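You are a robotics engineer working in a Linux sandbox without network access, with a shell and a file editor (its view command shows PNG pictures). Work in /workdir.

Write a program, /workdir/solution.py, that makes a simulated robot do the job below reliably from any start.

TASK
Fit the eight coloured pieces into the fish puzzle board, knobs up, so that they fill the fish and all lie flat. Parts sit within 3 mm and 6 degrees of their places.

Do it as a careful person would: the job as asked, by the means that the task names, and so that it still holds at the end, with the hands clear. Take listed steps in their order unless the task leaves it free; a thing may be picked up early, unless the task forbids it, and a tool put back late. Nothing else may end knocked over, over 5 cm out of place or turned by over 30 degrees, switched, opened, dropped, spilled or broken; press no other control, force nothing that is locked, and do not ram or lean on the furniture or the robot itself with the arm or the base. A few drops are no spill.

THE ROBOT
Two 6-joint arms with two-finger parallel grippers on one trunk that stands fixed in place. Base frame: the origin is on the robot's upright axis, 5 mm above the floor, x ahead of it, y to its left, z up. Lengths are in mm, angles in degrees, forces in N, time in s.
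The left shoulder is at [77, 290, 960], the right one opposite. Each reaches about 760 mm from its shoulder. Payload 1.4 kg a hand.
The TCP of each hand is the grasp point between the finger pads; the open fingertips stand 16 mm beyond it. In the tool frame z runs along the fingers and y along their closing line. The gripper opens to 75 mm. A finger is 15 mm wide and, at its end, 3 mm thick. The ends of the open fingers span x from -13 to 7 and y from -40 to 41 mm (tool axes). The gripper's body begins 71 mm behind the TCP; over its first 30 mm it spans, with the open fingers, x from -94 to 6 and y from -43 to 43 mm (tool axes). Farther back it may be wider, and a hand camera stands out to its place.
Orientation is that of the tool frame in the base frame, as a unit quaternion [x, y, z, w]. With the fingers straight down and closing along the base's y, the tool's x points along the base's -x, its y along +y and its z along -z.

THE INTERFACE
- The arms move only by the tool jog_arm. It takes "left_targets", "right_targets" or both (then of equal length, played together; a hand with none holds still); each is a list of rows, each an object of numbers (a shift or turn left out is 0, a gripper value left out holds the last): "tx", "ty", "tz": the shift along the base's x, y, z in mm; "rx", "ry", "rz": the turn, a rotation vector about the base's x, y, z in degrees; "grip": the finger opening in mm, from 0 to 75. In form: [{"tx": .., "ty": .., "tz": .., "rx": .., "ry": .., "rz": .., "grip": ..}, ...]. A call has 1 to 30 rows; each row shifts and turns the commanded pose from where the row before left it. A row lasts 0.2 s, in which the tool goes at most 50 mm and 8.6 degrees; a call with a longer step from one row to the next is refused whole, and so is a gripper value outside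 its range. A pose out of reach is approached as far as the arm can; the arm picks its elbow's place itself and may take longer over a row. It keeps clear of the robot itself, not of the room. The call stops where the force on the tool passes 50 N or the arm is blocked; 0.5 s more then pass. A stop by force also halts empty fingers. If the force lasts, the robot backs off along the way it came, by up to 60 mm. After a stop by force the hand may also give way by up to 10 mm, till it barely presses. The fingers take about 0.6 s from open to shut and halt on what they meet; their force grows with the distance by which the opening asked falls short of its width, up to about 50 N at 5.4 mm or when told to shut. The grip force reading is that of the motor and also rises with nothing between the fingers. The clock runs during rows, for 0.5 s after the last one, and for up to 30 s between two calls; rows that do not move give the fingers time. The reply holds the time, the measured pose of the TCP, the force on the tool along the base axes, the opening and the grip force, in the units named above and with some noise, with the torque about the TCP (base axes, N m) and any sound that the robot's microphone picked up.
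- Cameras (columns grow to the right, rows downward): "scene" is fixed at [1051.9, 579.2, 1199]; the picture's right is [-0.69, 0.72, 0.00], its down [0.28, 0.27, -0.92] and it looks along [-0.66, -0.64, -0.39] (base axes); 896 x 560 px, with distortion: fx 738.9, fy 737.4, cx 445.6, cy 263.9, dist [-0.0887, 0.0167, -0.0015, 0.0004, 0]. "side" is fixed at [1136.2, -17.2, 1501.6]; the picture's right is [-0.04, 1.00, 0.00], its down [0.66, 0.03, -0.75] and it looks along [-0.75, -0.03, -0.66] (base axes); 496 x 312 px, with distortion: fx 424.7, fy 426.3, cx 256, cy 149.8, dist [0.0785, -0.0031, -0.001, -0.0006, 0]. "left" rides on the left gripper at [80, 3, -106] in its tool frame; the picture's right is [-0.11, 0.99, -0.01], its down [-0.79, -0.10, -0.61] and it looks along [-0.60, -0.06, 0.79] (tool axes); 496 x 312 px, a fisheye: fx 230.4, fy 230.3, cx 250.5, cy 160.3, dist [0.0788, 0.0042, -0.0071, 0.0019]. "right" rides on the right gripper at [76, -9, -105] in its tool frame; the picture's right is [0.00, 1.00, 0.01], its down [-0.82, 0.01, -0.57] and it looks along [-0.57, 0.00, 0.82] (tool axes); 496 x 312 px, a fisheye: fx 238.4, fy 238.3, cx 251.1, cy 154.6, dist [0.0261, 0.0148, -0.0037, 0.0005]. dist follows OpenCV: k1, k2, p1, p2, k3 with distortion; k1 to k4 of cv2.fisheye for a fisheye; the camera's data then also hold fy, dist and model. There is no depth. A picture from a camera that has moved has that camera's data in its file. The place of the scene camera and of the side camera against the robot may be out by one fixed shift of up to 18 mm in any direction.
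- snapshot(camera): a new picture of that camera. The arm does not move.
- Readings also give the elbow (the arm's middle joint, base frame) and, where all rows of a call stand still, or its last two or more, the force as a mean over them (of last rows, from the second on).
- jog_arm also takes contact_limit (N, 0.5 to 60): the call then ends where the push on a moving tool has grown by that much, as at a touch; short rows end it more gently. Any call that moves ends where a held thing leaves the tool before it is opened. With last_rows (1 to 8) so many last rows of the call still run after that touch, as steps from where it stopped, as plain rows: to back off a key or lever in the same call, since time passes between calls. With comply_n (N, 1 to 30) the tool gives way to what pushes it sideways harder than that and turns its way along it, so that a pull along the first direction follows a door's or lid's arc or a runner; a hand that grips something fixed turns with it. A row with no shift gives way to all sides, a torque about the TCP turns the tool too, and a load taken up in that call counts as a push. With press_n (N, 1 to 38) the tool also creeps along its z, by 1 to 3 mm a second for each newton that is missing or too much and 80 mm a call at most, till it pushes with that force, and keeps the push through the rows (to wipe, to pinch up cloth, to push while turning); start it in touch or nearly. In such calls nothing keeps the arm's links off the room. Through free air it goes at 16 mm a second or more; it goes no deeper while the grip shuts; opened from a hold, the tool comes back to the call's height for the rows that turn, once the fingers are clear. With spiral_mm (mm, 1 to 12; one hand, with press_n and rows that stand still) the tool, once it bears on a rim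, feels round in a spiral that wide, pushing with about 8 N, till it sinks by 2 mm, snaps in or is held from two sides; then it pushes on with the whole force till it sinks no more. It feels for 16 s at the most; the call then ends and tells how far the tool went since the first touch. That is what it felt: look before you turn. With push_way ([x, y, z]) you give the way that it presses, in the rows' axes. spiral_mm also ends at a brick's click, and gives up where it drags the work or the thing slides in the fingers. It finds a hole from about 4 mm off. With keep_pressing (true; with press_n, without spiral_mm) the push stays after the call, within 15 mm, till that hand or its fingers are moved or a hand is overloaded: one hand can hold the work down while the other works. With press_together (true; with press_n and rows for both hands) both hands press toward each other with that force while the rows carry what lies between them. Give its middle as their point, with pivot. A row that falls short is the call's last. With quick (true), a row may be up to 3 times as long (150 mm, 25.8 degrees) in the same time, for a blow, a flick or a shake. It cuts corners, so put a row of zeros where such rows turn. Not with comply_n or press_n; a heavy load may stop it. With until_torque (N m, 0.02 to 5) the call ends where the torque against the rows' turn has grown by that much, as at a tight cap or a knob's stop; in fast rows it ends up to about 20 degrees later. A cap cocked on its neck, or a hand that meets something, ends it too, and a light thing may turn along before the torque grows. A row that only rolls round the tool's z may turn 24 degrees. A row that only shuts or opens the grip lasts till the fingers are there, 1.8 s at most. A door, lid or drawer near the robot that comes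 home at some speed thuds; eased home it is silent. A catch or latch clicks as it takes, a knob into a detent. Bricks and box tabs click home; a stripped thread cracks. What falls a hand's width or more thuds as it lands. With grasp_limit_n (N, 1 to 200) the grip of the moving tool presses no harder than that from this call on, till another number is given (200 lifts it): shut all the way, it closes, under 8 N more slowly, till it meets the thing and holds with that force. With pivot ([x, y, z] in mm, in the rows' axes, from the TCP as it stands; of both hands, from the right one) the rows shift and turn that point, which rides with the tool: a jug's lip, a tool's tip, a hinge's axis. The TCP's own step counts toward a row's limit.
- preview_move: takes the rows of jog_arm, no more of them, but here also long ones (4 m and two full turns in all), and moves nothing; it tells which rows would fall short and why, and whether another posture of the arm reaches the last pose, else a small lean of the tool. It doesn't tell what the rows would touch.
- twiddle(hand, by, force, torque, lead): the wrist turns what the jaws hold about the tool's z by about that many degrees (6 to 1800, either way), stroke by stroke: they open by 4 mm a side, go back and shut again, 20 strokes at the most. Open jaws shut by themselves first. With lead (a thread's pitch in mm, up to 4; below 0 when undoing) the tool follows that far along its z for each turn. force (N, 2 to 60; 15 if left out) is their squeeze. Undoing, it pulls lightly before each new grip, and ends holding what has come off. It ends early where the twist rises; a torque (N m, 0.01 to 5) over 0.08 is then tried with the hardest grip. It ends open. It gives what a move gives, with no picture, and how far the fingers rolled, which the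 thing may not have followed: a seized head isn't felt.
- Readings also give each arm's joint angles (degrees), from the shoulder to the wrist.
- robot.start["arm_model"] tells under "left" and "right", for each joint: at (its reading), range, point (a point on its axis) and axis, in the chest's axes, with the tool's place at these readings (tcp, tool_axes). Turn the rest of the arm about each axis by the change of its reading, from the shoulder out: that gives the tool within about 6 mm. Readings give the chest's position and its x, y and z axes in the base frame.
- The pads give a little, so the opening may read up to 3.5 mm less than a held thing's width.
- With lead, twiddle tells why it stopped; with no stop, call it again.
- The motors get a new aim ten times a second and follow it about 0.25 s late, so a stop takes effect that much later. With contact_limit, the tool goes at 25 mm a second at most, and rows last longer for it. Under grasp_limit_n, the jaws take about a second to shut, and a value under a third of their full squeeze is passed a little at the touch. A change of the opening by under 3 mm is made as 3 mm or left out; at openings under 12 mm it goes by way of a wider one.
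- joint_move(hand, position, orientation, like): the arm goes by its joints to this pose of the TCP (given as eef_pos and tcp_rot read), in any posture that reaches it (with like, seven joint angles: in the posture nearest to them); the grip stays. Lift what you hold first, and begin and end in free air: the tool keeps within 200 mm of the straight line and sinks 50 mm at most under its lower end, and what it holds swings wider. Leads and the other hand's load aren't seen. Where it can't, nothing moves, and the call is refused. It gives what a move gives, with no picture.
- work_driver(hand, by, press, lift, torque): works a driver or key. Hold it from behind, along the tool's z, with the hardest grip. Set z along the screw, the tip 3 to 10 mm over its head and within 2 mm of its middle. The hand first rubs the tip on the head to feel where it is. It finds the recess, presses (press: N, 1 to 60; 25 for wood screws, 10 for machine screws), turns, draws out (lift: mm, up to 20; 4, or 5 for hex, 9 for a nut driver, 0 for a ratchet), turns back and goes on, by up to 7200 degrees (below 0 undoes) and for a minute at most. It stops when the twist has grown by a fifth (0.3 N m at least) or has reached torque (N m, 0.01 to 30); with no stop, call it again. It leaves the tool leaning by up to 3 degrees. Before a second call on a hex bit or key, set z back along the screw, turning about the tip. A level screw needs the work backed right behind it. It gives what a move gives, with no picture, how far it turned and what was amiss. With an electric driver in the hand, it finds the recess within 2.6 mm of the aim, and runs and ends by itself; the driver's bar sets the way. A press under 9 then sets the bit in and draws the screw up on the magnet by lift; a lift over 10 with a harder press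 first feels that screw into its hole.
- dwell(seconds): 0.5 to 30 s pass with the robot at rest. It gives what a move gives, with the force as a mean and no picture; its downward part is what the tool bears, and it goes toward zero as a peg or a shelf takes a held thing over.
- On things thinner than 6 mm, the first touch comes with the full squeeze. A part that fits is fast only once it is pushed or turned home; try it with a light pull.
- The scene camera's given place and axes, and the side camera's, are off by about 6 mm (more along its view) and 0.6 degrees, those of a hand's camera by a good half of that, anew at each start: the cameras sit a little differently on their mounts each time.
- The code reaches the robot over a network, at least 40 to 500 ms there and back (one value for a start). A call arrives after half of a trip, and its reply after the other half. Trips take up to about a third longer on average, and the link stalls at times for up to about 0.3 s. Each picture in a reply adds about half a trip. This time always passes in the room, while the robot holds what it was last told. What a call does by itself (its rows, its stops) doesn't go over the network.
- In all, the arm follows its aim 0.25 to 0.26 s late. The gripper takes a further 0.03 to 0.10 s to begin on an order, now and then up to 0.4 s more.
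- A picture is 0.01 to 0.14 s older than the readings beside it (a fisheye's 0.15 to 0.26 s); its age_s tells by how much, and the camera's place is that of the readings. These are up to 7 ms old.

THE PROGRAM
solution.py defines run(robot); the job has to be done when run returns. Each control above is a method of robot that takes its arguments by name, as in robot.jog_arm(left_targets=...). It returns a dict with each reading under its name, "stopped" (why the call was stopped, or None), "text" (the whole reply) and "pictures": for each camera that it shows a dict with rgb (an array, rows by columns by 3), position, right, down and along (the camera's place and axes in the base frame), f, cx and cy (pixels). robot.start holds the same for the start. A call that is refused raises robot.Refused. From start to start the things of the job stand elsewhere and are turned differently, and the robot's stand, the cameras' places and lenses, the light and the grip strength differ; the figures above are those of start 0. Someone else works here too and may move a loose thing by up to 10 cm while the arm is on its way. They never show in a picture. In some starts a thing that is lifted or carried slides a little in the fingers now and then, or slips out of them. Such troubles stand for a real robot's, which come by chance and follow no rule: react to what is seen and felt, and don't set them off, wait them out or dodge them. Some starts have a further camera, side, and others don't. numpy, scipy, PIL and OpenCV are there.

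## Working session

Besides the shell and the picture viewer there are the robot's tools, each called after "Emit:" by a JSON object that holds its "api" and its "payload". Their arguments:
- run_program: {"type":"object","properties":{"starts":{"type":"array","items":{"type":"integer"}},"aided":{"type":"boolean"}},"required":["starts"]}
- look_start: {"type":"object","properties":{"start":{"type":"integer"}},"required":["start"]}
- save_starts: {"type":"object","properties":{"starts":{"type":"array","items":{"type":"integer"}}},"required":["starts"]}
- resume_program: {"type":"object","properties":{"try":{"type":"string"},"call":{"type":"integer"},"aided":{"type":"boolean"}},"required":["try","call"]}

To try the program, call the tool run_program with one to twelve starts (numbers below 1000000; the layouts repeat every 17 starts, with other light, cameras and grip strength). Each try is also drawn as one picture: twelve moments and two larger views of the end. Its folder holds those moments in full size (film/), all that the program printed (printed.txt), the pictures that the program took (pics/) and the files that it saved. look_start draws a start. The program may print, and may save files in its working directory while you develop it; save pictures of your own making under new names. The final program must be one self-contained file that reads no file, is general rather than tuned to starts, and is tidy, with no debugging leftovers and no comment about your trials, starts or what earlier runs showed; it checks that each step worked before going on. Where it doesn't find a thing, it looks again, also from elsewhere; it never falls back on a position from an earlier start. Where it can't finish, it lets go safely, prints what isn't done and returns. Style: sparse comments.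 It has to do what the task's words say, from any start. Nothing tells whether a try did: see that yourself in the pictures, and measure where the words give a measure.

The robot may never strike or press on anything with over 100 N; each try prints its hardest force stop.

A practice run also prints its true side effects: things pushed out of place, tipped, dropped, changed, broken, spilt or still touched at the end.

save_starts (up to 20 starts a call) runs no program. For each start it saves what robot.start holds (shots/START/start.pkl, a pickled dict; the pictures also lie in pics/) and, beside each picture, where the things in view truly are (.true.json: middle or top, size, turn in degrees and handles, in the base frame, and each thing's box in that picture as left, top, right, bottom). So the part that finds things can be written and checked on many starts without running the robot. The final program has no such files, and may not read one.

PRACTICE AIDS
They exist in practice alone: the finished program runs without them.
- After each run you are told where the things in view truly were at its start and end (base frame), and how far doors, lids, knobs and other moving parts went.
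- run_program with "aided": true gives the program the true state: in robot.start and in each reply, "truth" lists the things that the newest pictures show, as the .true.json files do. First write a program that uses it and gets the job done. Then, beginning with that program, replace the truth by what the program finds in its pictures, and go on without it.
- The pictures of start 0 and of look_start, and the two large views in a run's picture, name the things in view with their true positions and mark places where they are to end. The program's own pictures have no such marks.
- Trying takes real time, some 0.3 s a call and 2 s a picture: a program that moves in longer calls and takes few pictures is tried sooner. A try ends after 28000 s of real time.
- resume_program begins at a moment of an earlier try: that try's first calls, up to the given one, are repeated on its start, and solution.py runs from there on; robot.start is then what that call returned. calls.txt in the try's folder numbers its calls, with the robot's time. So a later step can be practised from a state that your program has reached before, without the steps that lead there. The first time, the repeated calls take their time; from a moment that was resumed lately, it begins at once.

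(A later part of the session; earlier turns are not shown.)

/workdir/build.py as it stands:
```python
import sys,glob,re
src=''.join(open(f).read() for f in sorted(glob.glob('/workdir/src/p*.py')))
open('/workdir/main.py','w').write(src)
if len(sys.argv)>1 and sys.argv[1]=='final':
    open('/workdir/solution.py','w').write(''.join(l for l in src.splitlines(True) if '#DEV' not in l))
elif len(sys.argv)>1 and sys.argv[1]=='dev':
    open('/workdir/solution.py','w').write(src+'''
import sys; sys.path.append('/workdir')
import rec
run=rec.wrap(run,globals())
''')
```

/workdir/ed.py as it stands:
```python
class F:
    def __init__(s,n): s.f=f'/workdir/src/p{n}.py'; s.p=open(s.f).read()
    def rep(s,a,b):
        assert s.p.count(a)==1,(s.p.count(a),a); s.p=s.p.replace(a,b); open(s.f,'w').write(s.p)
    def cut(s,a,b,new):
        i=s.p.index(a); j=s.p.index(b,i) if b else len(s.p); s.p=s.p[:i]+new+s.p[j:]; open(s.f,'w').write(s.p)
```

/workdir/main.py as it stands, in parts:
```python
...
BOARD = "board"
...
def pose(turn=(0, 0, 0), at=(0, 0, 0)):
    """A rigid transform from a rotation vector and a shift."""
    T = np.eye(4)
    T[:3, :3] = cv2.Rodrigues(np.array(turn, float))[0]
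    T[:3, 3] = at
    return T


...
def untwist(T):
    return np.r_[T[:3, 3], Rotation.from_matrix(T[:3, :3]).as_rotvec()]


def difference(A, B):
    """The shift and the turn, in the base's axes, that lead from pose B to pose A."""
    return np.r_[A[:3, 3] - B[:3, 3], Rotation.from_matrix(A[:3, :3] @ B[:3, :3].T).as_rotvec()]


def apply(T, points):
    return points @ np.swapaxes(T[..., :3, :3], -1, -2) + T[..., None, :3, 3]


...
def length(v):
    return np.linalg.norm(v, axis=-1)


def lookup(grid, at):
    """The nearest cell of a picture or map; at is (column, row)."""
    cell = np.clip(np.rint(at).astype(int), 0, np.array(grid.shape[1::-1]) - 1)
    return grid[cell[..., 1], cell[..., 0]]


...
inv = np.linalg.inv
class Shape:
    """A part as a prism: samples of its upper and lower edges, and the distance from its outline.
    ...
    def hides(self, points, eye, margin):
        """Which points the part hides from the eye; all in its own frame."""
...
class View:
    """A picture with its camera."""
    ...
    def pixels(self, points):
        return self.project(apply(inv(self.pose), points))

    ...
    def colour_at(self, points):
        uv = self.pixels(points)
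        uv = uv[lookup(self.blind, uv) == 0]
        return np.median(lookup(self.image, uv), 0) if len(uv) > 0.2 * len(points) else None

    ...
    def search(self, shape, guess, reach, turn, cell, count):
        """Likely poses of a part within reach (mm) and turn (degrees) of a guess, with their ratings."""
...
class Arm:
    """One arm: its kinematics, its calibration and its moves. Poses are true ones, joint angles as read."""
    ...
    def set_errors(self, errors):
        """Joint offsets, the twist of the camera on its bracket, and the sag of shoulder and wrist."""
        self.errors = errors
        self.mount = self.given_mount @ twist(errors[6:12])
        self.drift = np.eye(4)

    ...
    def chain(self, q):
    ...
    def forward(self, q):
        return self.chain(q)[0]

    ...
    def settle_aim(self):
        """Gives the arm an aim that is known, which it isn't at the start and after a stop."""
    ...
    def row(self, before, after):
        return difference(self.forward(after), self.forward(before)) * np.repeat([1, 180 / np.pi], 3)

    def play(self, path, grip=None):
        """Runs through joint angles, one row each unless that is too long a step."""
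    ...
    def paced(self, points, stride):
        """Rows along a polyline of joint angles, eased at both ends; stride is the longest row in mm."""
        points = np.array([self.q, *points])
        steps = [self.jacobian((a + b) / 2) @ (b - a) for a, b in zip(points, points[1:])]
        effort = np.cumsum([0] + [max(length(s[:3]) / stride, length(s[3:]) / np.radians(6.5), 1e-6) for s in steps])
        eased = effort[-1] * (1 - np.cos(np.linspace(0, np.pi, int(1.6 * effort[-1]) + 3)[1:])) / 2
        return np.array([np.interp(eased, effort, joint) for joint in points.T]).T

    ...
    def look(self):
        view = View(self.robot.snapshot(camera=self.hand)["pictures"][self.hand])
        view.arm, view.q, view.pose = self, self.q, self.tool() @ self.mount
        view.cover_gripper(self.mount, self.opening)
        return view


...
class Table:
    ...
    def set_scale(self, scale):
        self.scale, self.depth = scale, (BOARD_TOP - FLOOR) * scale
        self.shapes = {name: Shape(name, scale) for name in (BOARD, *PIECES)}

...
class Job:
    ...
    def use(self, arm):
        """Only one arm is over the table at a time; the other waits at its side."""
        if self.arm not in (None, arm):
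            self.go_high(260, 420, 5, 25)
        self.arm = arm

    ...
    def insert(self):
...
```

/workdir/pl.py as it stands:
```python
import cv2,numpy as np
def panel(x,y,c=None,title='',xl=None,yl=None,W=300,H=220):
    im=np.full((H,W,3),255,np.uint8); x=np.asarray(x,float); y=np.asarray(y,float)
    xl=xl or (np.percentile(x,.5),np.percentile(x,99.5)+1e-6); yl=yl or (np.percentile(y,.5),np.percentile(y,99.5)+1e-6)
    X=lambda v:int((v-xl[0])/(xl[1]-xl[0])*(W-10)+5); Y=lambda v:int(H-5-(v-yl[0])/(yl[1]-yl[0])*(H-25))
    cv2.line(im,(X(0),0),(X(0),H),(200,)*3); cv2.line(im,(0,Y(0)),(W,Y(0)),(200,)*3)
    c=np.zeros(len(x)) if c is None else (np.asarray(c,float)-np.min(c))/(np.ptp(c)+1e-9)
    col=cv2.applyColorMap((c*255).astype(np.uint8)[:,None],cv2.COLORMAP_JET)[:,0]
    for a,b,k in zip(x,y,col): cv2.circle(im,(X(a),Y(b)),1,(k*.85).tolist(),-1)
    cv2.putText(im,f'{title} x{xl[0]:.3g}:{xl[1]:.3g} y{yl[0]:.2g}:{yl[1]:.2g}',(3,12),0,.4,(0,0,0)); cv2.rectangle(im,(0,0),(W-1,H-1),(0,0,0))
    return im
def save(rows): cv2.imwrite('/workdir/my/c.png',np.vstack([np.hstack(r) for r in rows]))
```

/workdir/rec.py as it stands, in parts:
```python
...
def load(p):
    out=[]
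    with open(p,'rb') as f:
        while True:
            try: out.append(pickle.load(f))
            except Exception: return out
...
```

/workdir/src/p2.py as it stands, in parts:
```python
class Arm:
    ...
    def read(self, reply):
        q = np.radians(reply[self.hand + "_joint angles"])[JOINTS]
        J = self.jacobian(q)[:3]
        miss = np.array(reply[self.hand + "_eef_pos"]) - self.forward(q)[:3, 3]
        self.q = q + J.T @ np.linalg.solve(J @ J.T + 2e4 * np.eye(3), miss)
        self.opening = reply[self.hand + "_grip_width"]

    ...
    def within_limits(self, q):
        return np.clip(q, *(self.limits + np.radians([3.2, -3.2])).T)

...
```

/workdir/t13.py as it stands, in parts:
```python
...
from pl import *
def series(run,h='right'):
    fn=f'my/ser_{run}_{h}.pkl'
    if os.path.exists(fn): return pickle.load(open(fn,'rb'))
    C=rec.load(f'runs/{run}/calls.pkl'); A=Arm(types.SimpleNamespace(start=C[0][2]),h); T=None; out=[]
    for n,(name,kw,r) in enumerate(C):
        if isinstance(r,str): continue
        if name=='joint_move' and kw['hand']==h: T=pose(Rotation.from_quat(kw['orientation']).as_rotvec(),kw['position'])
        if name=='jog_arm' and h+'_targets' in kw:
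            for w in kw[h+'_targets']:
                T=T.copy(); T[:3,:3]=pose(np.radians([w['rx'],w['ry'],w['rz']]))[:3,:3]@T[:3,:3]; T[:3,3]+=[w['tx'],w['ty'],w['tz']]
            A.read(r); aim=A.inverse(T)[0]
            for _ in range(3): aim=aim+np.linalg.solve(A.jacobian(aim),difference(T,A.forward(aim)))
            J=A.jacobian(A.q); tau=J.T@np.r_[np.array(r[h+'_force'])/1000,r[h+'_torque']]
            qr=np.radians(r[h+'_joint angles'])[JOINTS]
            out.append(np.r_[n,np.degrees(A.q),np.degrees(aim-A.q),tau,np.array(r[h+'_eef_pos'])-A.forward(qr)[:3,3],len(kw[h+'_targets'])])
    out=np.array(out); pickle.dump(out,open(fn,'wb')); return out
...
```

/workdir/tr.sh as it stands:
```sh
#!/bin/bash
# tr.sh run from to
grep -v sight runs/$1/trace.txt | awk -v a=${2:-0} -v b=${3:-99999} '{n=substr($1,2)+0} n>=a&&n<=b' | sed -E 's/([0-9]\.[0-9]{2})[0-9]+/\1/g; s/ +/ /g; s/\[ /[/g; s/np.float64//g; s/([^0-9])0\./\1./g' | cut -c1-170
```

```bash
cd /workdir && python - <<'E'
import pickle,types
from main import *
np.set_printoptions(suppress=True,precision=2)
R=Arm(types.SimpleNamespace(start=pickle.load(open('shots/9/start.pkl','rb'))),'right')
c=np.radians([10,45,60,55,95,20.])
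for d in ([-0.07,1.95,-5.57,3.4,0.05,-0.15],[-.31,4.71,-12.9,7.92,.08,-.33]):
    print(R.row(c+np.radians([0,.4,-.3,.3,0,0]),c+np.radians(d)))
print(R.forward(c)[:3,3],R.chain(c)[1])
band=np.radians([.3,1.6,.8,.6,.6,.7])*[1,1,-1,-1,1,1]
print(R.row(c-2*band,c+2*band))
E
```

```text
[ 7.4   0.42 11.69  0.01 -0.61  0.05]
[14.69 -0.72 22.27 -0.07 -0.66 -0.03]
[ 554.7  -212.21  900.63] [[  60.   -300.    919.1 ]
 [  79.67 -296.5   960.  ]
 [ 263.51 -264.12 1146.68]
 [ 511.88 -220.28 1141.21]
 [ 573.3  -209.47 1085.19]
 [ 549.19 -216.81 1038.62]]
[ 16.69   8.56 -35.47  -1.38   0.32  -2.24]
```

```bash
cd /workdir; cat > t17.py <<'E'
import sys; sys.path.append('/workdir')
import rec,main,pickle,re
from main import *
main.trace=lambda *a: print(*a); main.keep=lambda **k:None
def run(robot):
    job=Job(robot); L,R=job.arms
    for a in L,R: a.settle_aim(); job.use(a)
    band=np.radians([.3,1.6,.8,.6,.6,.7])*[1,1,-1,-1,1,1]
    c=np.radians([0,35,85,50,90,0.]); rng=np.random.default_rng(1)
    def short(v):
        t=robot.preview_move(right_targets=[dict(tx=v[0],tz=v[1])])['text']; return float(re.search(r'short by ([\d.]+)',t)[1])
    def meas():
        out=[]
        for u in np.array([1,0.]),np.array([.6,-.8]):
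            d=200 if u[1]==0 else 450
            s=short(u*d); lo,hi=0,1.3
            for _ in range(4):
                m=(lo+hi)/2
                if short(u*(d+m))>s: hi=m
                else: lo=m
            out.append(s-(lo+hi)/2)
        return np.array(out)
    R.play(R.paced([c],40)); last=meas()
    def probe(tag,rows=None):
        nonlocal last
        if rows: r=robot.jog_arm(right_targets=rows)
        now=meas(); print(tag,now-last); last=now
    probe('none'); probe('still',[dict(tx=0)]*5)
    for t in .04,.14,.3: probe(f'tiny {t}',[dict(tx=t)]*25+[dict(tx=-25*t)])
    probe('x40',[dict(tx=-40),dict(tx=40)]*15); probe('z40',[dict(tz=40),dict(tz=-40)]*15)
    probe('x10',[dict(tx=-10),dict(tx=10)]*15); probe('ry',[dict(ry=4),dict(ry=-4)]*15)
    probe('ry+z',[dict(ry=4,tz=20),dict(ry=-4,tz=-20)]*15)
    probe('tinyrot',[dict(ry=.04)]*25+[dict(ry=-1)])
    for s in 1,-1,1,-1:
        R.play([c+s*band*k*(-1)**(i//2) for i,k in enumerate(np.linspace(2,.4,20))]+[c]); probe('dither')
    for i in range(3):
        R.play([c+np.radians(rng.normal(0,.6,6)) for _ in range(29)]+[c]); probe('random')
    for i in range(3):
        R.q=c; R.settle_aim(); probe('resync')
E
cp t17.py solution.py
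```

```text
(no output)
```

Emit:
{"api": "run_program", "payload": {"starts": [9], "aided": true}}

```text
start 9: the program ran to its end; ended at 161 s after 244 calls; force stops 0; side effects: none; picture: runs/023_start9/film.png
truly, at the start (base frame, mm): fish puzzle board middle [549.0, -202.0, 762.0], turned -89.0 degrees; yellow puzzle piece middle [468.0, 340.0, 766.0], turned 180.0 degrees; teal puzzle piece middle [408.0, -41.0, 766.0], turned -34.0 degrees; white puzzle piece middle [413.0, 43.0, 766.0], turned -1.0 degrees; orange puzzle piece middle [537.0, 18.0, 766.0], turned 71.0 degrees; blue puzzle piece middle [441.0, -444.0, 766.0], turned 147.0 degrees; red puzzle piece middle [392.0, -278.0, 766.0], turned 5.0 degrees; green puzzle piece middle [494.0, 139.0, 766.0], turned -147.0 degrees; purple puzzle piece middle [619.0, -412.0, 766.0], turned 94.0 degrees; tall table carton back long flap middle [733.0, 407.0, 900.0], turned to -0.0 degrees (shut 0.0, open 110.0); tall table carton first short flap middle [741.0, 353.0, 895.0], turned to -0.0 degrees (shut 0.0, open 110.0); flat table carton back long flap middle [671.0, 186.0, 820.0], turned to -0.0 degrees (shut 0.0, open 110.0)
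truly, at the end (base frame, mm): fish puzzle board middle [549.0, -202.0, 762.0], turned -89.0 degrees; yellow puzzle piece middle [468.0, 340.0, 766.0], turned 180.0 degrees; teal puzzle piece middle [408.0, -41.0, 766.0], turned -34.0 degrees; white puzzle piece middle [413.0, 43.0, 766.0], turned -1.0 degrees; orange puzzle piece middle [537.0, 18.0, 766.0], turned 71.0 degrees; blue puzzle piece middle [441.0, -444.0, 766.0], turned 147.0 degrees; red puzzle piece middle [392.0, -278.0, 766.0], turned 5.0 degrees; green puzzle piece middle [494.0, 139.0, 766.0], turned -147.0 degrees; purple puzzle piece middle [619.0, -412.0, 766.0], turned 94.0 degrees; carving wrapped in paper middle [799.0, -251.0, 768.0], turned 173.0 degrees; pale pink wrapping sheet middle [804.0, -368.0, 757.0], its own corners [[923.0, -439.0, 753.0], [916.0, -283.0, 764.0], [686.0, -296.0, 760.0], [692.0, -451.0, 758.0]], 100% lying open; pale pink wrapping sheet middle [824.0, -397.0, 766.0], its own corners [[886.0, -523.0, 767.0], [917.0, -295.0, 777.0], [760.0, -273.0, 781.0], [731.0, -499.0, 753.0]], 100% lying open; pale pink wrapping sheet middle [887.0, -402.0, 754.0], its own corners [[956.0, -522.0, 752.0], [970.0, -293.0, 769.0], [817.0, -282.0, 752.0], [802.0, -512.0, 752.0]], 100% lying open
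truly, parts that move: tall table carton back long flap turns from 0 (shut) to 110 (open) degrees: -0 at the start, -0 to -0 on the way, -0 at the end; tall table carton first short flap turns from 0 (shut) to 110 (open) degrees: -0 at the start, -0 to -0 on the way, -0 at the end; flat table carton back long flap turns from 0 (shut) to 110 (open) degrees: -0 at the start, -0 to -0 on the way, -0 at the end
none [0. 0.]
still [0. 0.]
tiny 0.04 [-1.16 -1.76]
tiny 0.14 [-1.   -0.57]
tiny 0.3 [ 0.   -0.67]
x40 [ 0.16 -0.76]
z40 [-0.76  0.76]
x10 [1.43 0.16]
ry [-0.84  0.  ]
ry+z [-0.16 -1.  ]
tinyrot [-0.11  1.  ]
dither [0.19 0.51]
dither [ 1.08 -0.03]
dither [0.16 0.03]
dither [0.16 1.  ]
random [0.59 0.  ]
random [-0.59  0.  ]
random [-0.08 -0.51]
resync [1. 2.]
resync [0. 0.]
resync [0. 0.]
```

```bash
cd /workdir && python - <<'E'
s=open('t17.py').read()
s=s.replace("c=np.radians([0,35,85,50,90,0.])","c=np.radians([10,45,60,55,95,20.])")
s=s[:s.index("    def meas():")]+'''    def meas(): return np.array([np.mean([short((200+d,0))-d for d in (0,7.3,15.6)]),np.mean([short((.6*(450+d),-.8*(450+d)))-d for d in (0,7.3,15.6)])])
    R.play(R.paced([c],40)); R.q=c; R.settle_aim(); base=meas()
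    def probe(tag,calls):
        for rows in calls: r=robot.jog_arm(right_targets=rows)
        print(tag,(meas()-base).round(1),(np.array(r['right_eef_pos'])-R.forward(c)[:3,3]).round(1)); R.q=c; R.settle_aim()
    K='tx ty tz rx ry rz'.split()
    for t in .04,.14,.004: probe(f'tiny {t}',[[dict(tx=t)]*25+[dict(tx=-25*t)]]*8)
    probe('10.04',[[dict(tx=-10.04),dict(tx=10.06)]*12+[dict(tx=-.24)]]*8)
    for t in .04,.014: probe(f'tinyrot {t}',[[dict(ry=t)]*25+[dict(ry=-25*t)]]*8)
    D=[]
    for s in 1,-1:
        Q=[c]+[c+s*band*k*(-1)**(i//2) for i,k in enumerate(np.linspace(2,.4,20))]+[c]; D.append(np.array([R.row(a,b) for a,b in zip(Q,Q[1:])]))
    print('pred',8*sum(d.round(1).sum(0) for d in D)); print(D[0][:4])
    probe('dither',[[dict(zip(K,w)) for w in d.tolist()] for d in D]*8)
    probe('rounded',[[dict(zip(K,w)) for w in np.diff(d.cumsum(0).round(1),axis=0,prepend=0).tolist()] for d in D]*8)
'''
open('solution.py','w').write(s); open('t18.py','w').write(s)
E
```

```text
(no output)
```

Emit:
{"api": "run_program", "payload": {"starts": [5], "aided": true}}

```text
start 5: the program ran to its end; ended at 508 s after 147 calls; force stops 0; side effects: none; picture: runs/024_start5/film.png
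truly, at the start (base frame, mm): fish puzzle board middle [497.0, -62.0, 761.0], turned 173.0 degrees; yellow puzzle piece middle [549.0, -408.0, 765.0], turned -1.0 degrees; teal puzzle piece middle [419.0, 135.0, 765.0], turned 21.0 degrees; white puzzle piece middle [550.0, 397.0, 765.0], turned -54.0 degrees; orange puzzle piece middle [379.0, -301.0, 765.0], turned -124.0 degrees; blue puzzle piece middle [448.0, -409.0, 765.0], turned -106.0 degrees; red puzzle piece middle [569.0, 87.0, 765.0], turned 106.0 degrees; green puzzle piece middle [530.0, -264.0, 765.0], turned 177.0 degrees; purple puzzle piece middle [426.0, 280.0, 765.0], turned 28.0 degrees; flat table carton first short flap middle [670.0, 175.0, 815.0], turned to -0.0 degrees (shut 0.0, open 110.0); flat table carton back long flap middle [665.0, 245.0, 819.0], turned to -0.0 degrees (shut 0.0, open 110.0)
truly, at the end (base frame, mm): fish puzzle board middle [497.0, -62.0, 761.0], turned 173.0 degrees; yellow puzzle piece middle [549.0, -408.0, 765.0], turned -1.0 degrees; teal puzzle piece middle [419.0, 135.0, 765.0], turned 21.0 degrees; white puzzle piece middle [550.0, 397.0, 765.0], turned -54.0 degrees; orange puzzle piece middle [379.0, -301.0, 765.0], turned -124.0 degrees; blue puzzle piece middle [448.0, -409.0, 765.0], turned -106.0 degrees; red puzzle piece middle [569.0, 87.0, 765.0], turned 106.0 degrees; green puzzle piece middle [530.0, -264.0, 765.0], turned 177.0 degrees; purple puzzle piece middle [426.0, 280.0, 765.0], turned 28.0 degrees; carving wrapped in paper middle [771.0, -197.0, 767.0], turned 170.0 degrees; pale pink wrapping sheet middle [770.0, -314.0, 756.0], its own corners [[885.0, -392.0, 752.0], [886.0, -235.0, 763.0], [656.0, -236.0, 759.0], [654.0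, -391.0, 756.0]], 100% lying open; pale pink wrapping sheet middle [788.0, -344.0, 764.0], its own corners [[844.0, -473.0, 766.0], [886.0, -247.0, 775.0], [731.0, -217.0, 780.0], [690.0, -442.0, 752.0]], 100% lying open; pale pink wrapping sheet middle [851.0, -352.0, 753.0], its own corners [[914.0, -476.0, 751.0], [939.0, -248.0, 768.0], [787.0, -229.0, 751.0], [760.0, -458.0, 751.0]], 100% lying open; flat table carton first short flap middle [670.0, 175.0, 815.0], turned to -0.0 degrees (shut 0.0, open 110.0); white wrapping sheet middle [861.0, 41.0, 752.0], its own corners [[913.0, -203.0, 752.0], [1062.0, 189.0, 752.0], [810.0, 285.0, 753.0], [660.0, -107.0, 751.0]], 100% lying open; white wrapping sheet middle [870.0, 31.0, 751.0], its own corners [[932.0, -210.0, 751.0], [1064.0, 188.0, 751.0], [807.0, 273.0, 751.0], [675.0, -125.0, 751.0]], 100% lying open
truly, parts that move: flat table carton first short flap turns from 0 (shut) to 110 (open) degrees: -0 at the start, -0 to -0 on the way, -0 at the end; flat table carton back long flap turns from 0 (shut) to 110 (open) degrees: -0 at the start, -0 to -0 on the way, -0 at the end
tiny 0.04 [ -8. -17.] [-7.5 -0.9 -2.9]
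tiny 0.14 [ -8.7 -17. ] [-10.   -0.9 -10.1]
tiny 0.004 [-1.  -1.3] [-0.5  0.3  2.6]
10.04 [ 6.7 18. ] [7.2 0.8 7.5]
tinyrot 0.04 [-0.3  1. ] [-1.9 -0.1 -5.7]
tinyrot 0.014 [-3.7 -7.7] [ -2.8  -0.3 -12.1]
pred [ 4.   0.   6.4  0.  -0.8  0. ]
[[  7.95   4.3  -18.    -0.69   0.14  -1.12]
 [ -0.32  -0.18   0.77   0.03  -0.01   0.05]
 [-15.6   -8.02  33.25   1.29  -0.3    2.1 ]
 [  0.38   0.18  -0.73  -0.03   0.01  -0.05]]
dither [ 6.3 11.3] [3.5 0.3 5.3]
rounded [-0.3  1. ] [-1.3 -0.4 -4.6]
```

```bash
cd /workdir; python - <<'E'
s=open('t13.py').read()
s=s.replace("np.radians([w['rx'],w['ry'],w['rz']])","np.radians(np.round([w['rx'],w['ry'],w['rz']],2 if rd else 9))").replace("+=[w['tx'],w['ty'],w['tz']]","+=np.round([w['tx'],w['ty'],w['tz']],1 if rd else 9)").replace("h='right')","h='right',rd=0)").replace("{h}.pkl","{h}{rd}.pkl")
open('t13.py','w').write(s)
E
python - <<'E'
from t13 import *
a,b=series('020_start6','left'),series('020_start6','left',1)
for x,y in zip(a,b):
    if 250<x[0]<460: print(int(x[0]),int(x[22]),x[1:7].round(),x[7:13].round(1),(y-x)[8:11].round(1))
a,b=series('020_start28'),series('020_start28','right',1)
print([(int(x[0]),round(float((y-x)[9]),1)) for x,y in list(zip(a,b))[::60]])
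E
```

```text
252 1 [ 13.  32. 110.  42.  70. -96.] [ 0.   0.   0.   0.2 -0.   0. ] [ 0.2 -0.2  0. ]
254 9 [ 13.  28. 106.  51.  70. -96.] [ 0.  -1.8 -0.4  0.3  0.   0.1] [ 0.2 -0.2  0. ]
255 25 [ 15.  27. 103.  52.  70. -88.] [ 28.3  31.1 -52.3   2.9  29.5 113. ] [ 0.3 -0.5  0.2]
257 1 [ 15.  27. 103.  52.  70. -88.] [ 0. -0.  0.  0. -0.  0.] [-0. -0.  0.]
258 1 [ 15.  27. 103.  52.  70. -88.] [ 0. -0.  0.  0. -0.  0.] [-0. -0.  0.]
259 9 [ 15.  24.  97.  62.  70. -88.] [-0.1 -1.3 -1.   0.4 -0.   0. ] [-0.  0. -0.]
260 30 [-25.  -2. 110.  68.  89. -12.] [-0.3 -1.2  0.9  0.5  0.5  1.2] [ 0. -0.  0.]
261 7 [-29.  -4. 111.  69.  90.  -5.] [-0.6 -1.   0.8  0.5  0.7  0.9] [ 0. -0.  0.]
267 27 [ 37.  43.  73.  66.  90. -44.] [ 0.4  1.3 -1.3  0.8  0.6 -0.9] [-0.   0.1 -0. ]
269 30 [-29.  -3. 111.  69.  90.  -5.] [-0.5 -1.1  0.8 -0.4  0.3  0.6] [ 0.1 -0.1  0. ]
270 2 [-30.  -4. 111.  68.  90.  -5.] [-0.2 -0.9  0.8 -0.3  0.4  0.8] [ 0.1 -0.1  0. ]
274 20 [-5. 20. 97. 67. 71. 84.] [ 0.4  1.   0.7 -0.6 -0.8  0.7] [-0.  -0.   0.1]
276 19 [-30.  -3. 111.  69.  90.  -4.] [-0.4 -1.4  0.9 -0.5 -0.6 -0.9] [ 0.1 -0.1  0. ]
315 28 [ 36.  43.  72.  67.  91. -44.] [ 0.6  0.8 -0.2  0.1 -0.3 -0.8] [ 0.1 -0.2  0.1]
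317 24 [28. 46. 68. 68. 90. 37.] [ 0.1 -3.3  3.1 -2.2 -0.5  1.2] [ 0.1 -0.2  0.1]
319 22 [-29.  -2. 110.  69.  90.  -4.] [-0.7 -2.3  1.7 -0.8 -1.2 -1. ] [ 0.2 -0.2  0. ]
443 29 [ -9.  -2. 145.  41.  65. -95.] [ 0.2  0.5  0.5  1.2 -1.6 -1.5] [ 0.2 -0.2  0. ]
445 8 [ -9.   7. 148.  29.  65. -95.] [-0.5  0.5  0.5  0.4 -1.  -1.7] [ 0.2 -0.2  0.1]
447 1 [ -9.   7. 148.  28.  65. -95.] [-0.1 -0.1 -0.   0.5  0.3  0.3] [ 0.2 -0.2  0.1]
449 9 [ -9.  -2. 145.  41.  65. -94.] [ 0.  -0.9 -1.3  1.8 -0.  -0.2] [ 0.2 -0.2  0. ]
450 28 [ 38.  56.  54.  51. 106.  36.] [ 0.7 -0.2  1.7 -1.5  1.   0.7] [ 0.1 -0.2  0.1]
452 8 [ 38.  58.  56.  47. 106.  35.] [ 0.5  0.1  3.2 -2.7 -0.4 -0.9] [ 0.1 -0.2  0. ]
454 3 [ 37.  60.  53.  49. 105.  34.] [ 0.3 -1.5  2.4 -1.9  0.1  0. ] [ 0.1 -0.1 -0. ]
456 3 [ 37.  60.  51.  51. 105.  33.] [ 0.1 -1.1  2.5 -2.   0.  -0.1] [ 0.1 -0.1 -0. ]
458 3 [ 37.  60.  51.  51. 105.  33.] [ 0.  -0.7  1.8 -1.3 -0.   0. ] [ 0.1 -0.1 -0. ]
[(3, -0.1), (133, 0.3), (245, 0.3), (360, 0.4), (476, -0.2), (587, -0.5), (717, -1.4), (835, -1.4), (951, -1.0), (1065, -0.6), (1203, -0.7), (1319, -0.9), (1435, -1.1), (1545, -1.2), (1661, -1.4), (1779, -1.0), (1887, -1.6), (2005, 1.0), (2121, 0.9), (2239, 1.0), (2351, 0.3), (2472, 1.2), (2590, 1.2), (2706, 0.8), (2823, 1.0), (2939, 1.0), (3057, 1.5), (3171, 0.5), (3285, -1.3)]
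```

```bash
cd /workdir; python - <<'E'
from ed import F
f=F(2)
f.cut("    def settle_aim(self):","    def within_limits",'''    def settle_aim(self):
        """Gives the arm an aim that is known, which it isn't at the start and after either arm has stopped."""
        self.aim = self.within_limits(self.q)
        self.command = self.forward(self.aim)
        with suppress(self.robot.Refused):
            self.read(self.robot.joint_move(
                hand=self.hand, position=self.command[:3, 3].tolist(),
                orientation=Rotation.from_matrix(self.command[:3, :3]).as_quat().tolist(),
                like=np.insert(np.degrees(self.aim), 2, 0).tolist()))

''')
f.cut("    def row(self, before, after):","        if grip is not None:",'''    def row_to(self, q):
        """The next row, in the steps that the robot resolves, so that no rounding adds up."""
        step = difference(self.forward(q), self.command)
        move, turn = step[:3].round(1), np.degrees(step[3:]).round(2)
        self.command[:3, 3] += move
        self.command[:3, :3] = pose(np.radians(turn))[:3, :3] @ self.command[:3, :3]
        self.aim = q
        return dict(zip(("tx", "ty", "tz", "rx", "ry", "rz"), np.r_[move, turn].tolist()))

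    def play(self, path, grip=None):
        """Runs through joint angles, one row each unless that is too long a step."""
        rows = []
        for q in self.within_limits(path):
            step = difference(self.forward(q), self.command)
            count = 1 + int(max(length(step[:3]) / 46, length(step[3:]) / np.radians(8.2)))
            rows += map(self.row_to, np.linspace(self.aim, q, count + 1)[1:])
''')
f.rep("        self.aim = aims[-1]\n","")
f.rep("        self.aim = self.q\n","        self.aim, self.command = self.q, self.forward(self.q)\n")
f=F(4)
f.rep("""        self.arm = arm

""","""        self.arm = arm
        if arm:
            arm.settle_aim()

""")
f.rep("""            arm.settle_aim()
            self.use(arm)
""","""            self.use(arm)
""")
E
for a in "8 236 246" "8 440 447" "8 528 536" "8 575 592" "8 622 646" "7 412 418" "5 120 128" "28 128 136" "6 618 630"; do set -- $a; echo "== $a"; ./tr.sh 020_start$1 $2 $3 | grep -v " ins \| held " | cut -c1-120; done
```

```text
== 8 236 246
[239] pick [-2.04 1.96 -3.72 -.04 .34 .33] .75 -.94
[241] lost blue {'blue': (.75)}
[244] found blue .88 (array([507.18, -434.46, 741.23]), (.0))
[244] PLAN blue .35 right lean 7.99 None
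== 8 440 447
[440] seat green .88 [-.46 -.11 1.9 2.81 .39 1.08] 2.86
[440] PLAN purple 3.0 left lean 7.99 [336. 56.]
[444] lost purple {'purple': (.22)}
[447] found purple .93 (array([416.12, 304.46, 741.23]), (.0))
[447] PLAN purple 3.0 left lean 7.99 [336. 56.]
== 8 528 536
[530] posture [10.14 47.93 82.34 52.5 89.13 18.73]
== 8 575 592
[583] seat yellow .96 [.37 -.36 .77 .29 .4 .34] 1.06
[583] seat teal .89 [-.08 .11 3.48 -.18 1.75 -.22] 4.60
[583] seat white .96 [-.09 .32 -.49 -.39 -.33 .05] -.16
[583] seat orange .90 [-.7 -.04 -.05 -1.22 .19 -.16] 1.01
[583] seat blue .90 [-1.1 .75 -.2 -.63 -1.38 .37] .85
[583] seat red .86 [-.09 -.39 -1.04 -.33 1.13 1.29] -.30
[583] seat green .89 [-.75 .52 1.07 .81 1.9 .91] 3.21
[583] seat purple .85 [-.32 -.4 -.57 2.02 -.2 .07] .41
[585] seat teal .82 [-.44 -.13 1.71 -1.27 -.15 -.16] 2.41
[588] seat green .90 [.84 -.57 3.2 2.05 -1.98 .21] 4.56
[590] found green .84 (array([445.62, -63.06, 763.87]), (8.06))
[590] PLAN green .05 right lean 7.01e-15 None
== 8 622 646
[625] in [.8 .64 -.59 2.52 -.53 -.07]
[627] in [.4 .27 -.93 2.4 -.47 -.1 ]
[631] seat green .86 [.1 .43 -.64 -.7 -.24 .17] -.16
== 7 412 418
[412] seat orange .89 [-.13 -.06 1.73 -1.31 -.24 -.08] 2.66
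[412] PLAN blue 3.0 left lean 7.99 [360. 32.]
[415] lost blue {'blue': (.14)}
[418] found blue .90 (array([526.05, 215.94, 731.71]), (.0))
[418] PLAN blue 3.02 left lean 7.99 [360. 32.]
== 5 120 128
[123] pick [-1.47 -1.77 -6.4 -.22 .65 -.1 ] .86 -1.05
[125] lost teal {'teal': (.90)}
== 28 128 136
[128] in [.67 .38 -2.4 1.09 -.71 -. ]
[130] in [-.38 -.28 -2.39 .94 -.54 -.04]
[134] seat teal .76 [.74 -1.14 2.97 -.65 1.28 .21] 3.82
[136] seat teal .84 [-.53 -1.43 2.69 -2.36 -.35 .24] 3.90
== 6 618 630
[620] in [-.03 .26 -.82 .69 -2.13 -. ]
[624] seat green .84 [-1.76 -.05 3.91 .14 2.95 .77] 7.46
[626] seat green .90 [-1.12 .16 2.13 .22 2.28 1.37] 4.84
```

```bash
cd /workdir && python - <<'E'
import rec,cv2,numpy as np
from main import *
ims=[]
for run,n,name in ('020_start6',624,'green'),('020_start6',626,'green'),('020_start8',588,'green'),('020_start28',134,'teal'),('020_start5',125,'teal'),('020_start8',241,'blue'):
    C=rec.load(f'runs/{run}/calls.pkl'); d=[d for d in rec.load(f'runs/{run}/views.pkl') if d['kind']=='view' and d['n']==n][0]
    v=View(list(C[n][2]['pictures'].values())[0]); v.pose=d['camera']; u=v.pixels(d['places'][name][None,:3,3])[0]
    im=cv2.resize(cv2.getRectSubPix(v.rgb,(150,110),tuple(map(float,u))),None,fx=3.2,fy=3.2,interpolation=cv2.INTER_CUBIC); ims.append(im)
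cv2.imwrite('my/b.png',np.vstack([np.hstack(ims[:3]),np.hstack(ims[3:])])[...,::-1])
E
```

```text
(no output)
```

View /workdir/my/b.png

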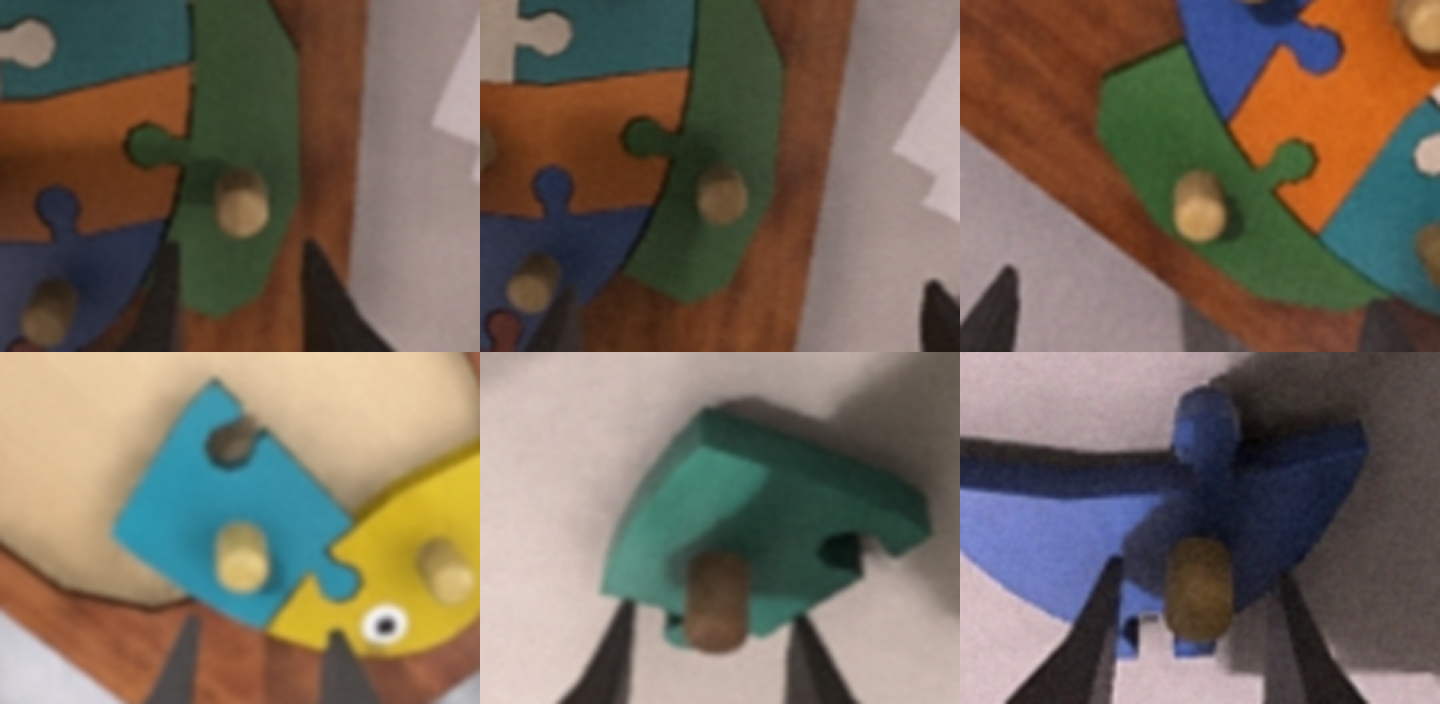

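```bash
cd /workdir && cat > vw.py <<'E'
# helpers to rebuild views from recorded runs
import rec,glob,functools,main
from main import *
main.trace=lambda *a:None; main.keep=lambda **k:None
@functools.lru_cache(2)
def load(run): return rec.load(f'runs/{run}/calls.pkl'),rec.load(f'runs/{run}/views.pkl')
def runs(*pre): return [d[5:] for p in pre for d in sorted(glob.glob(f'runs/{p}*'),key=lambda s:int(s.split('start')[1]))]
def mkview(C,d):
    v=View(list(C[d['n']][2]['pictures'].values())[0]); v.pose=d['camera']; v.blind=np.unpackbits(d['blind']).reshape(v.blind.shape); return v
def get(run,n):
    C,D=load(run); d=[d for d in D if d['kind']=='view' and d['n']==n][0]; return mkview(C,d),d
def job(run):
    import types
    C,D=load(run); J=Job(types.SimpleNamespace(start=C[0][2])); st=[d for d in D if d['kind']=='state'][0]
    for a,e in zip(J.arms,st['errors']): a.set_errors(e)
    t=J.table; t.set_scale(st['scale']); t.z=st['z']; t.places=dict(st['places']); t.heights=st['heights']; return J
def raw(run,J,n):
    "view as Arm.look would give with no drift"
    import types
    C,D=load(run); h=C[n][1]['camera']; a=J.arms[h=='right']; m=n
    while C[m][0]=='snapshot' or isinstance(C[m][2],str): m-=1
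    a.read(C[m][2]); a.drift=np.eye(4); a.robot=types.SimpleNamespace(snapshot=lambda camera:C[n][2]); J.arm=a; return a.look()
E
python - <<'E'
from vw import *
for run,n,name in ('020_start5',125,'teal'),('020_start8',241,'blue'):
    v,d=get(run,n); s=Shape(name,d['scale']); uv=v.pixels(apply(d['places'][name],s.face)); print((lookup(v.blind,uv)==0).mean(),v.colour_at(apply(d['places'][name],s.face)),(v.image.max(2)<10).mean(),v.blind.mean())
    cv2.imwrite(f'my/bl{n}.png',np.where(v.blind[...,None]>0,v.rgb//2+np.uint8([100,0,0]),v.rgb)[...,::-1])
cv2.imwrite('my/b.png',np.hstack([cv2.imread(f'my/bl{n}.png') for n in (125,241)]))
E
```

```text
0.9276315789473685 [61.12 71.2  59.92] 0.04449700165425972 0.2622518610421836
0.7305699481865285 [65.65 56.3  62.24] 0.048548645574855255 0.22748009718775847
```

```bash
cd /workdir && python - <<'E'
from vw import *
for run,n,name in ('020_start5',125,'teal'),('020_start8',241,'blue'):
    v,d=get(run,n); s=Shape(name,d['scale']); uv=v.pixels(apply(d['places'][name],s.face)); print(len(uv),s.face.min(0),s.face.max(0),s.corners.min(0),s.corners.max(0), np.percentile(lookup(v.image,uv),[10,50,90],0).round().tolist(), s.field.dtype,s.field.min(),s.field.max(),s.field[0,0],s.field[-1,-1])
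    print(np.percentile(lookup(v.rgb,uv),[10,50,90],0).round().tolist())
E
```

```text
152 [-28.   -22.    10.37] [32.   17.   10.37] [-33.32 -25.38] [35.28 22.64] [[38.0, 61.0, 49.0], [61.0, 76.0, 64.0], [86.0, 129.0, 113.0]] float32 -20.296436 26.47505 23.093336 20.732716
[[39.0, 61.0, 49.0], [62.0, 75.0, 64.0], [86.0, 129.0, 114.0]]
193 [-31.   -40.    11.25] [26.   29.   11.25] [-36.04 -60.5 ] [31.68 34.98] [[25.0, 30.0, 38.0], [58.0, 55.0, 66.0], [111.0, 124.0, 192.0]] float32 -18.2 42.559948 21.809614 42.439327
[[25.0, 29.0, 38.0], [59.0, 54.0, 66.0], [112.0, 124.0, 192.0]]
```

```bash
cd /workdir; python - <<'E'
from ed import F
f=F(1)
f.rep("""        uv = uv[lookup(self.blind, uv) == 0]
        return np.median(lookup(self.image, uv), 0) if len(uv) > 0.2 * len(points) else None
""","""        colours = lookup(self.image, uv[lookup(self.blind, uv) == 0]) + 1
        return np.median(colours / colours.sum(1)[:, None], 0) if len(colours) > 0.2 * len(points) else None
""")
f.rep("""    def colour_at(self, points):
""","""    def colour_at(self, points):
        \"\"\"The usual shares of red, green and blue at some points; None if too few of them show.\"\"\"
""")
f.rep("face[None, None] / 255","face[None, None]")
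f.rep("(colour[0] + colour[2] + 1)","(colour[0] + colour[2])")
f.rep("""        face, knob = (self.colour_at(apply(place, points)) for points in (shape.face, shape.knob))
""","""        shown = shape.face[~shape.hides(shape.face, (inv(place) @ self.pose)[:3, 3], 0)]
        face, knob = (self.colour_at(apply(place, points)) for points in (shown, shape.knob))
""")
E
python build.py; cat > t19.py <<'E'
from vw import *
import sys
np.set_printoptions(suppress=True,precision=1,linewidth=200)
E=[]
for run in runs('018','019','020'):
    C,D=load(run)
    if len(C)<10: continue
    J=job(run); B=J.table.places[BOARD]; e=[]
    for d in D:
        n=d['n']
        if d['kind']=='view' and BOARD in d['places'] and n<700 and (len(list(C[n-1][1].values())[0])>12 or C[n-2][0]!='snapshot' and d['held']):
            v=raw(run,J,n); x=untwist(inv(v.pose)@B@inv(d['places'][BOARD])@d['camera'])*[1,1,1,57.3,57.3,57.3]; e.append(np.r_[x,d['shares'][BOARD]])
    e=np.array(e); print(run,len(e),'rms',np.sqrt((e[:,:6]**2).mean(0)),'max',abs(e[:,:6]).max(0),np.sort(e[:,6])[:3].round(2).tolist())
E
python t19.py
```

```text
018_start0 15 rms [1.5 2.  2.  0.3 0.4 0.2] max [2.5 3.5 3.2 0.6 0.8 0.3] [0.86, 0.88, 0.88]
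018_start1 8 rms [0.9 1.8 1.3 0.5 0.2 0.2] max [1.5 2.6 1.8 0.8 0.6 0.4] [0.88, 0.91, 0.92]
018_start4 9 rms [2.5 1.7 0.7 0.2 0.3 0.2] max [3.7 3.3 1.2 0.4 0.6 0.4] [0.83, 0.85, 0.88]
019_start15 8 rms [2.8 1.4 2.1 0.2 0.4 0.2] max [4.9 2.3 2.8 0.5 0.7 0.5] [0.89, 0.92, 0.93]
019_start16 8 rms [1.6 1.2 0.5 0.5 0.3 0.2] max [2.7 1.5 0.9 0.8 0.4 0.3] [0.93, 0.93, 0.94]
020_start2 10 rms [1.1 1.3 1.2 0.2 0.3 0.1] max [1.9 3.1 1.8 0.3 0.4 0.3] [0.89, 0.9, 0.91]
020_start5 9 rms [1.8 1.5 3.9 0.3 0.4 0.6] max [3.  2.4 9.9 0.8 0.8 1.5] [0.49, 0.86, 0.87]
020_start6 18 rms [0.8 1.2 1.2 0.3 0.2 0.2] max [1.7 2.3 1.9 0.6 0.5 0.5] [0.83, 0.86, 0.86]
020_start7 13 rms [4.3 1.7 2.5 0.3 0.4 0.3] max [6.3 3.8 3.7 0.5 0.9 0.5] [0.9, 0.91, 0.91]
020_start8 12 rms [1.1 1.1 1.  0.4 0.3 0.2] max [2.7 2.2 1.6 0.7 0.6 0.5] [0.89, 0.91, 0.92]
020_start9 10 rms [1.2 0.8 2.1 0.4 0.3 0.1] max [2.  1.7 2.7 0.8 0.4 0.2] [0.9, 0.91, 0.94]
020_start10 10 rms [1.2 1.2 0.9 0.2 0.3 0.2] max [2.6 1.7 1.6 0.3 0.9 0.3] [0.74, 0.88, 0.91]
020_start28 15 rms [1.3 1.  1.5 0.3 0.2 0.3] max [3.3 1.8 2.1 0.6 0.5 0.6] [0.84, 0.9, 0.91]
```

```bash
cd /workdir && python - <<'E'
from vw import *
np.set_printoptions(suppress=True,precision=1,linewidth=200)
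for run in '020_start5','020_start8','020_start7':
    C,D=load(run); J=job(run); B=J.table.places[BOARD]; last=None; out=[]
    for d in D:
        if d['kind']=='view' and BOARD in d['places']:
            x=(untwist(inv(B)@d['places'][BOARD])*[1,1,1,57.3,57.3,57.3])[[0,1,5]].round(1).tolist()
            if x!=last: out.append((d['n'],x)); last=x
    print(run,out[::2])
E
```

```text
020_start5 [(83, [2.6, 0.0, -2.0]), (99, [-3.8, 1.8, -2.0]), (147, [1.5, 5.4, -5.0]), (198, [-1.2, 4.4, -5.0]), (238, [-5.1, 4.7, -8.0]), (251, [-1.8, 0.3, -6.0]), (290, [0.3, 5.2, -4.0]), (314, [-6.0, 5.0, 0.8]), (421, [-2.0, -1.4, 1.8]), (453, [-5.9, -1.5, -1.2]), (479, [-8.5, -1.4, -3.2]), (494, [-0.5, 0.7, 1.8]), (532, [-3.1, 0.6, -0.2])]
020_start8 [(70, [1.3, 3.9, 2.0]), (90, [2.7, 1.3, 4.0]), (118, [-2.3, -1.6, 2.0]), (122, [-3.6, -4.2, -2.0]), (158, [0.4, -0.4, 2.0]), (182, [-3.5, -0.5, 2.0]), (195, [-3.6, 2.1, 1.0]), (259, [-6.2, 3.5, -3.0]), (300, [-1.1, 1.8, -0.0]), (352, [0.3, -0.7, 4.0]), (383, [-2.3, 0.6, 3.0]), (437, [-2.3, -0.7, 3.0]), (477, [-3.8, 3.1, 3.0]), (515, [0.1, 3.2, -2.0]), (532, [0.0, 1.9, -2.0]), (568, [1.6, 7.1, -4.0]), (588, [-3.2, 2.7, 1.8]), (631, [-4.5, 1.3, 3.8])]
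020_start7 [(74, [-0.0, -0.0, 0.0]), (130, [-1.3, -2.6, -0.0]), (224, [-3.9, -5.1, -4.0]), (278, [-1.3, -3.5, -1.7]), (318, [-1.3, -3.6, -1.7]), (360, [1.4, -1.1, -0.7]), (406, [0.1, -2.4, -4.7]), (447, [-2.4, -0.9, -3.7]), (479, [-1.2, -2.3, -1.7]), (522, [-1.1, -1.0, -3.7]), (540, [-4.9, 0.6, -1.7]), (625, [-3.5, 0.5, -3.7])]
```

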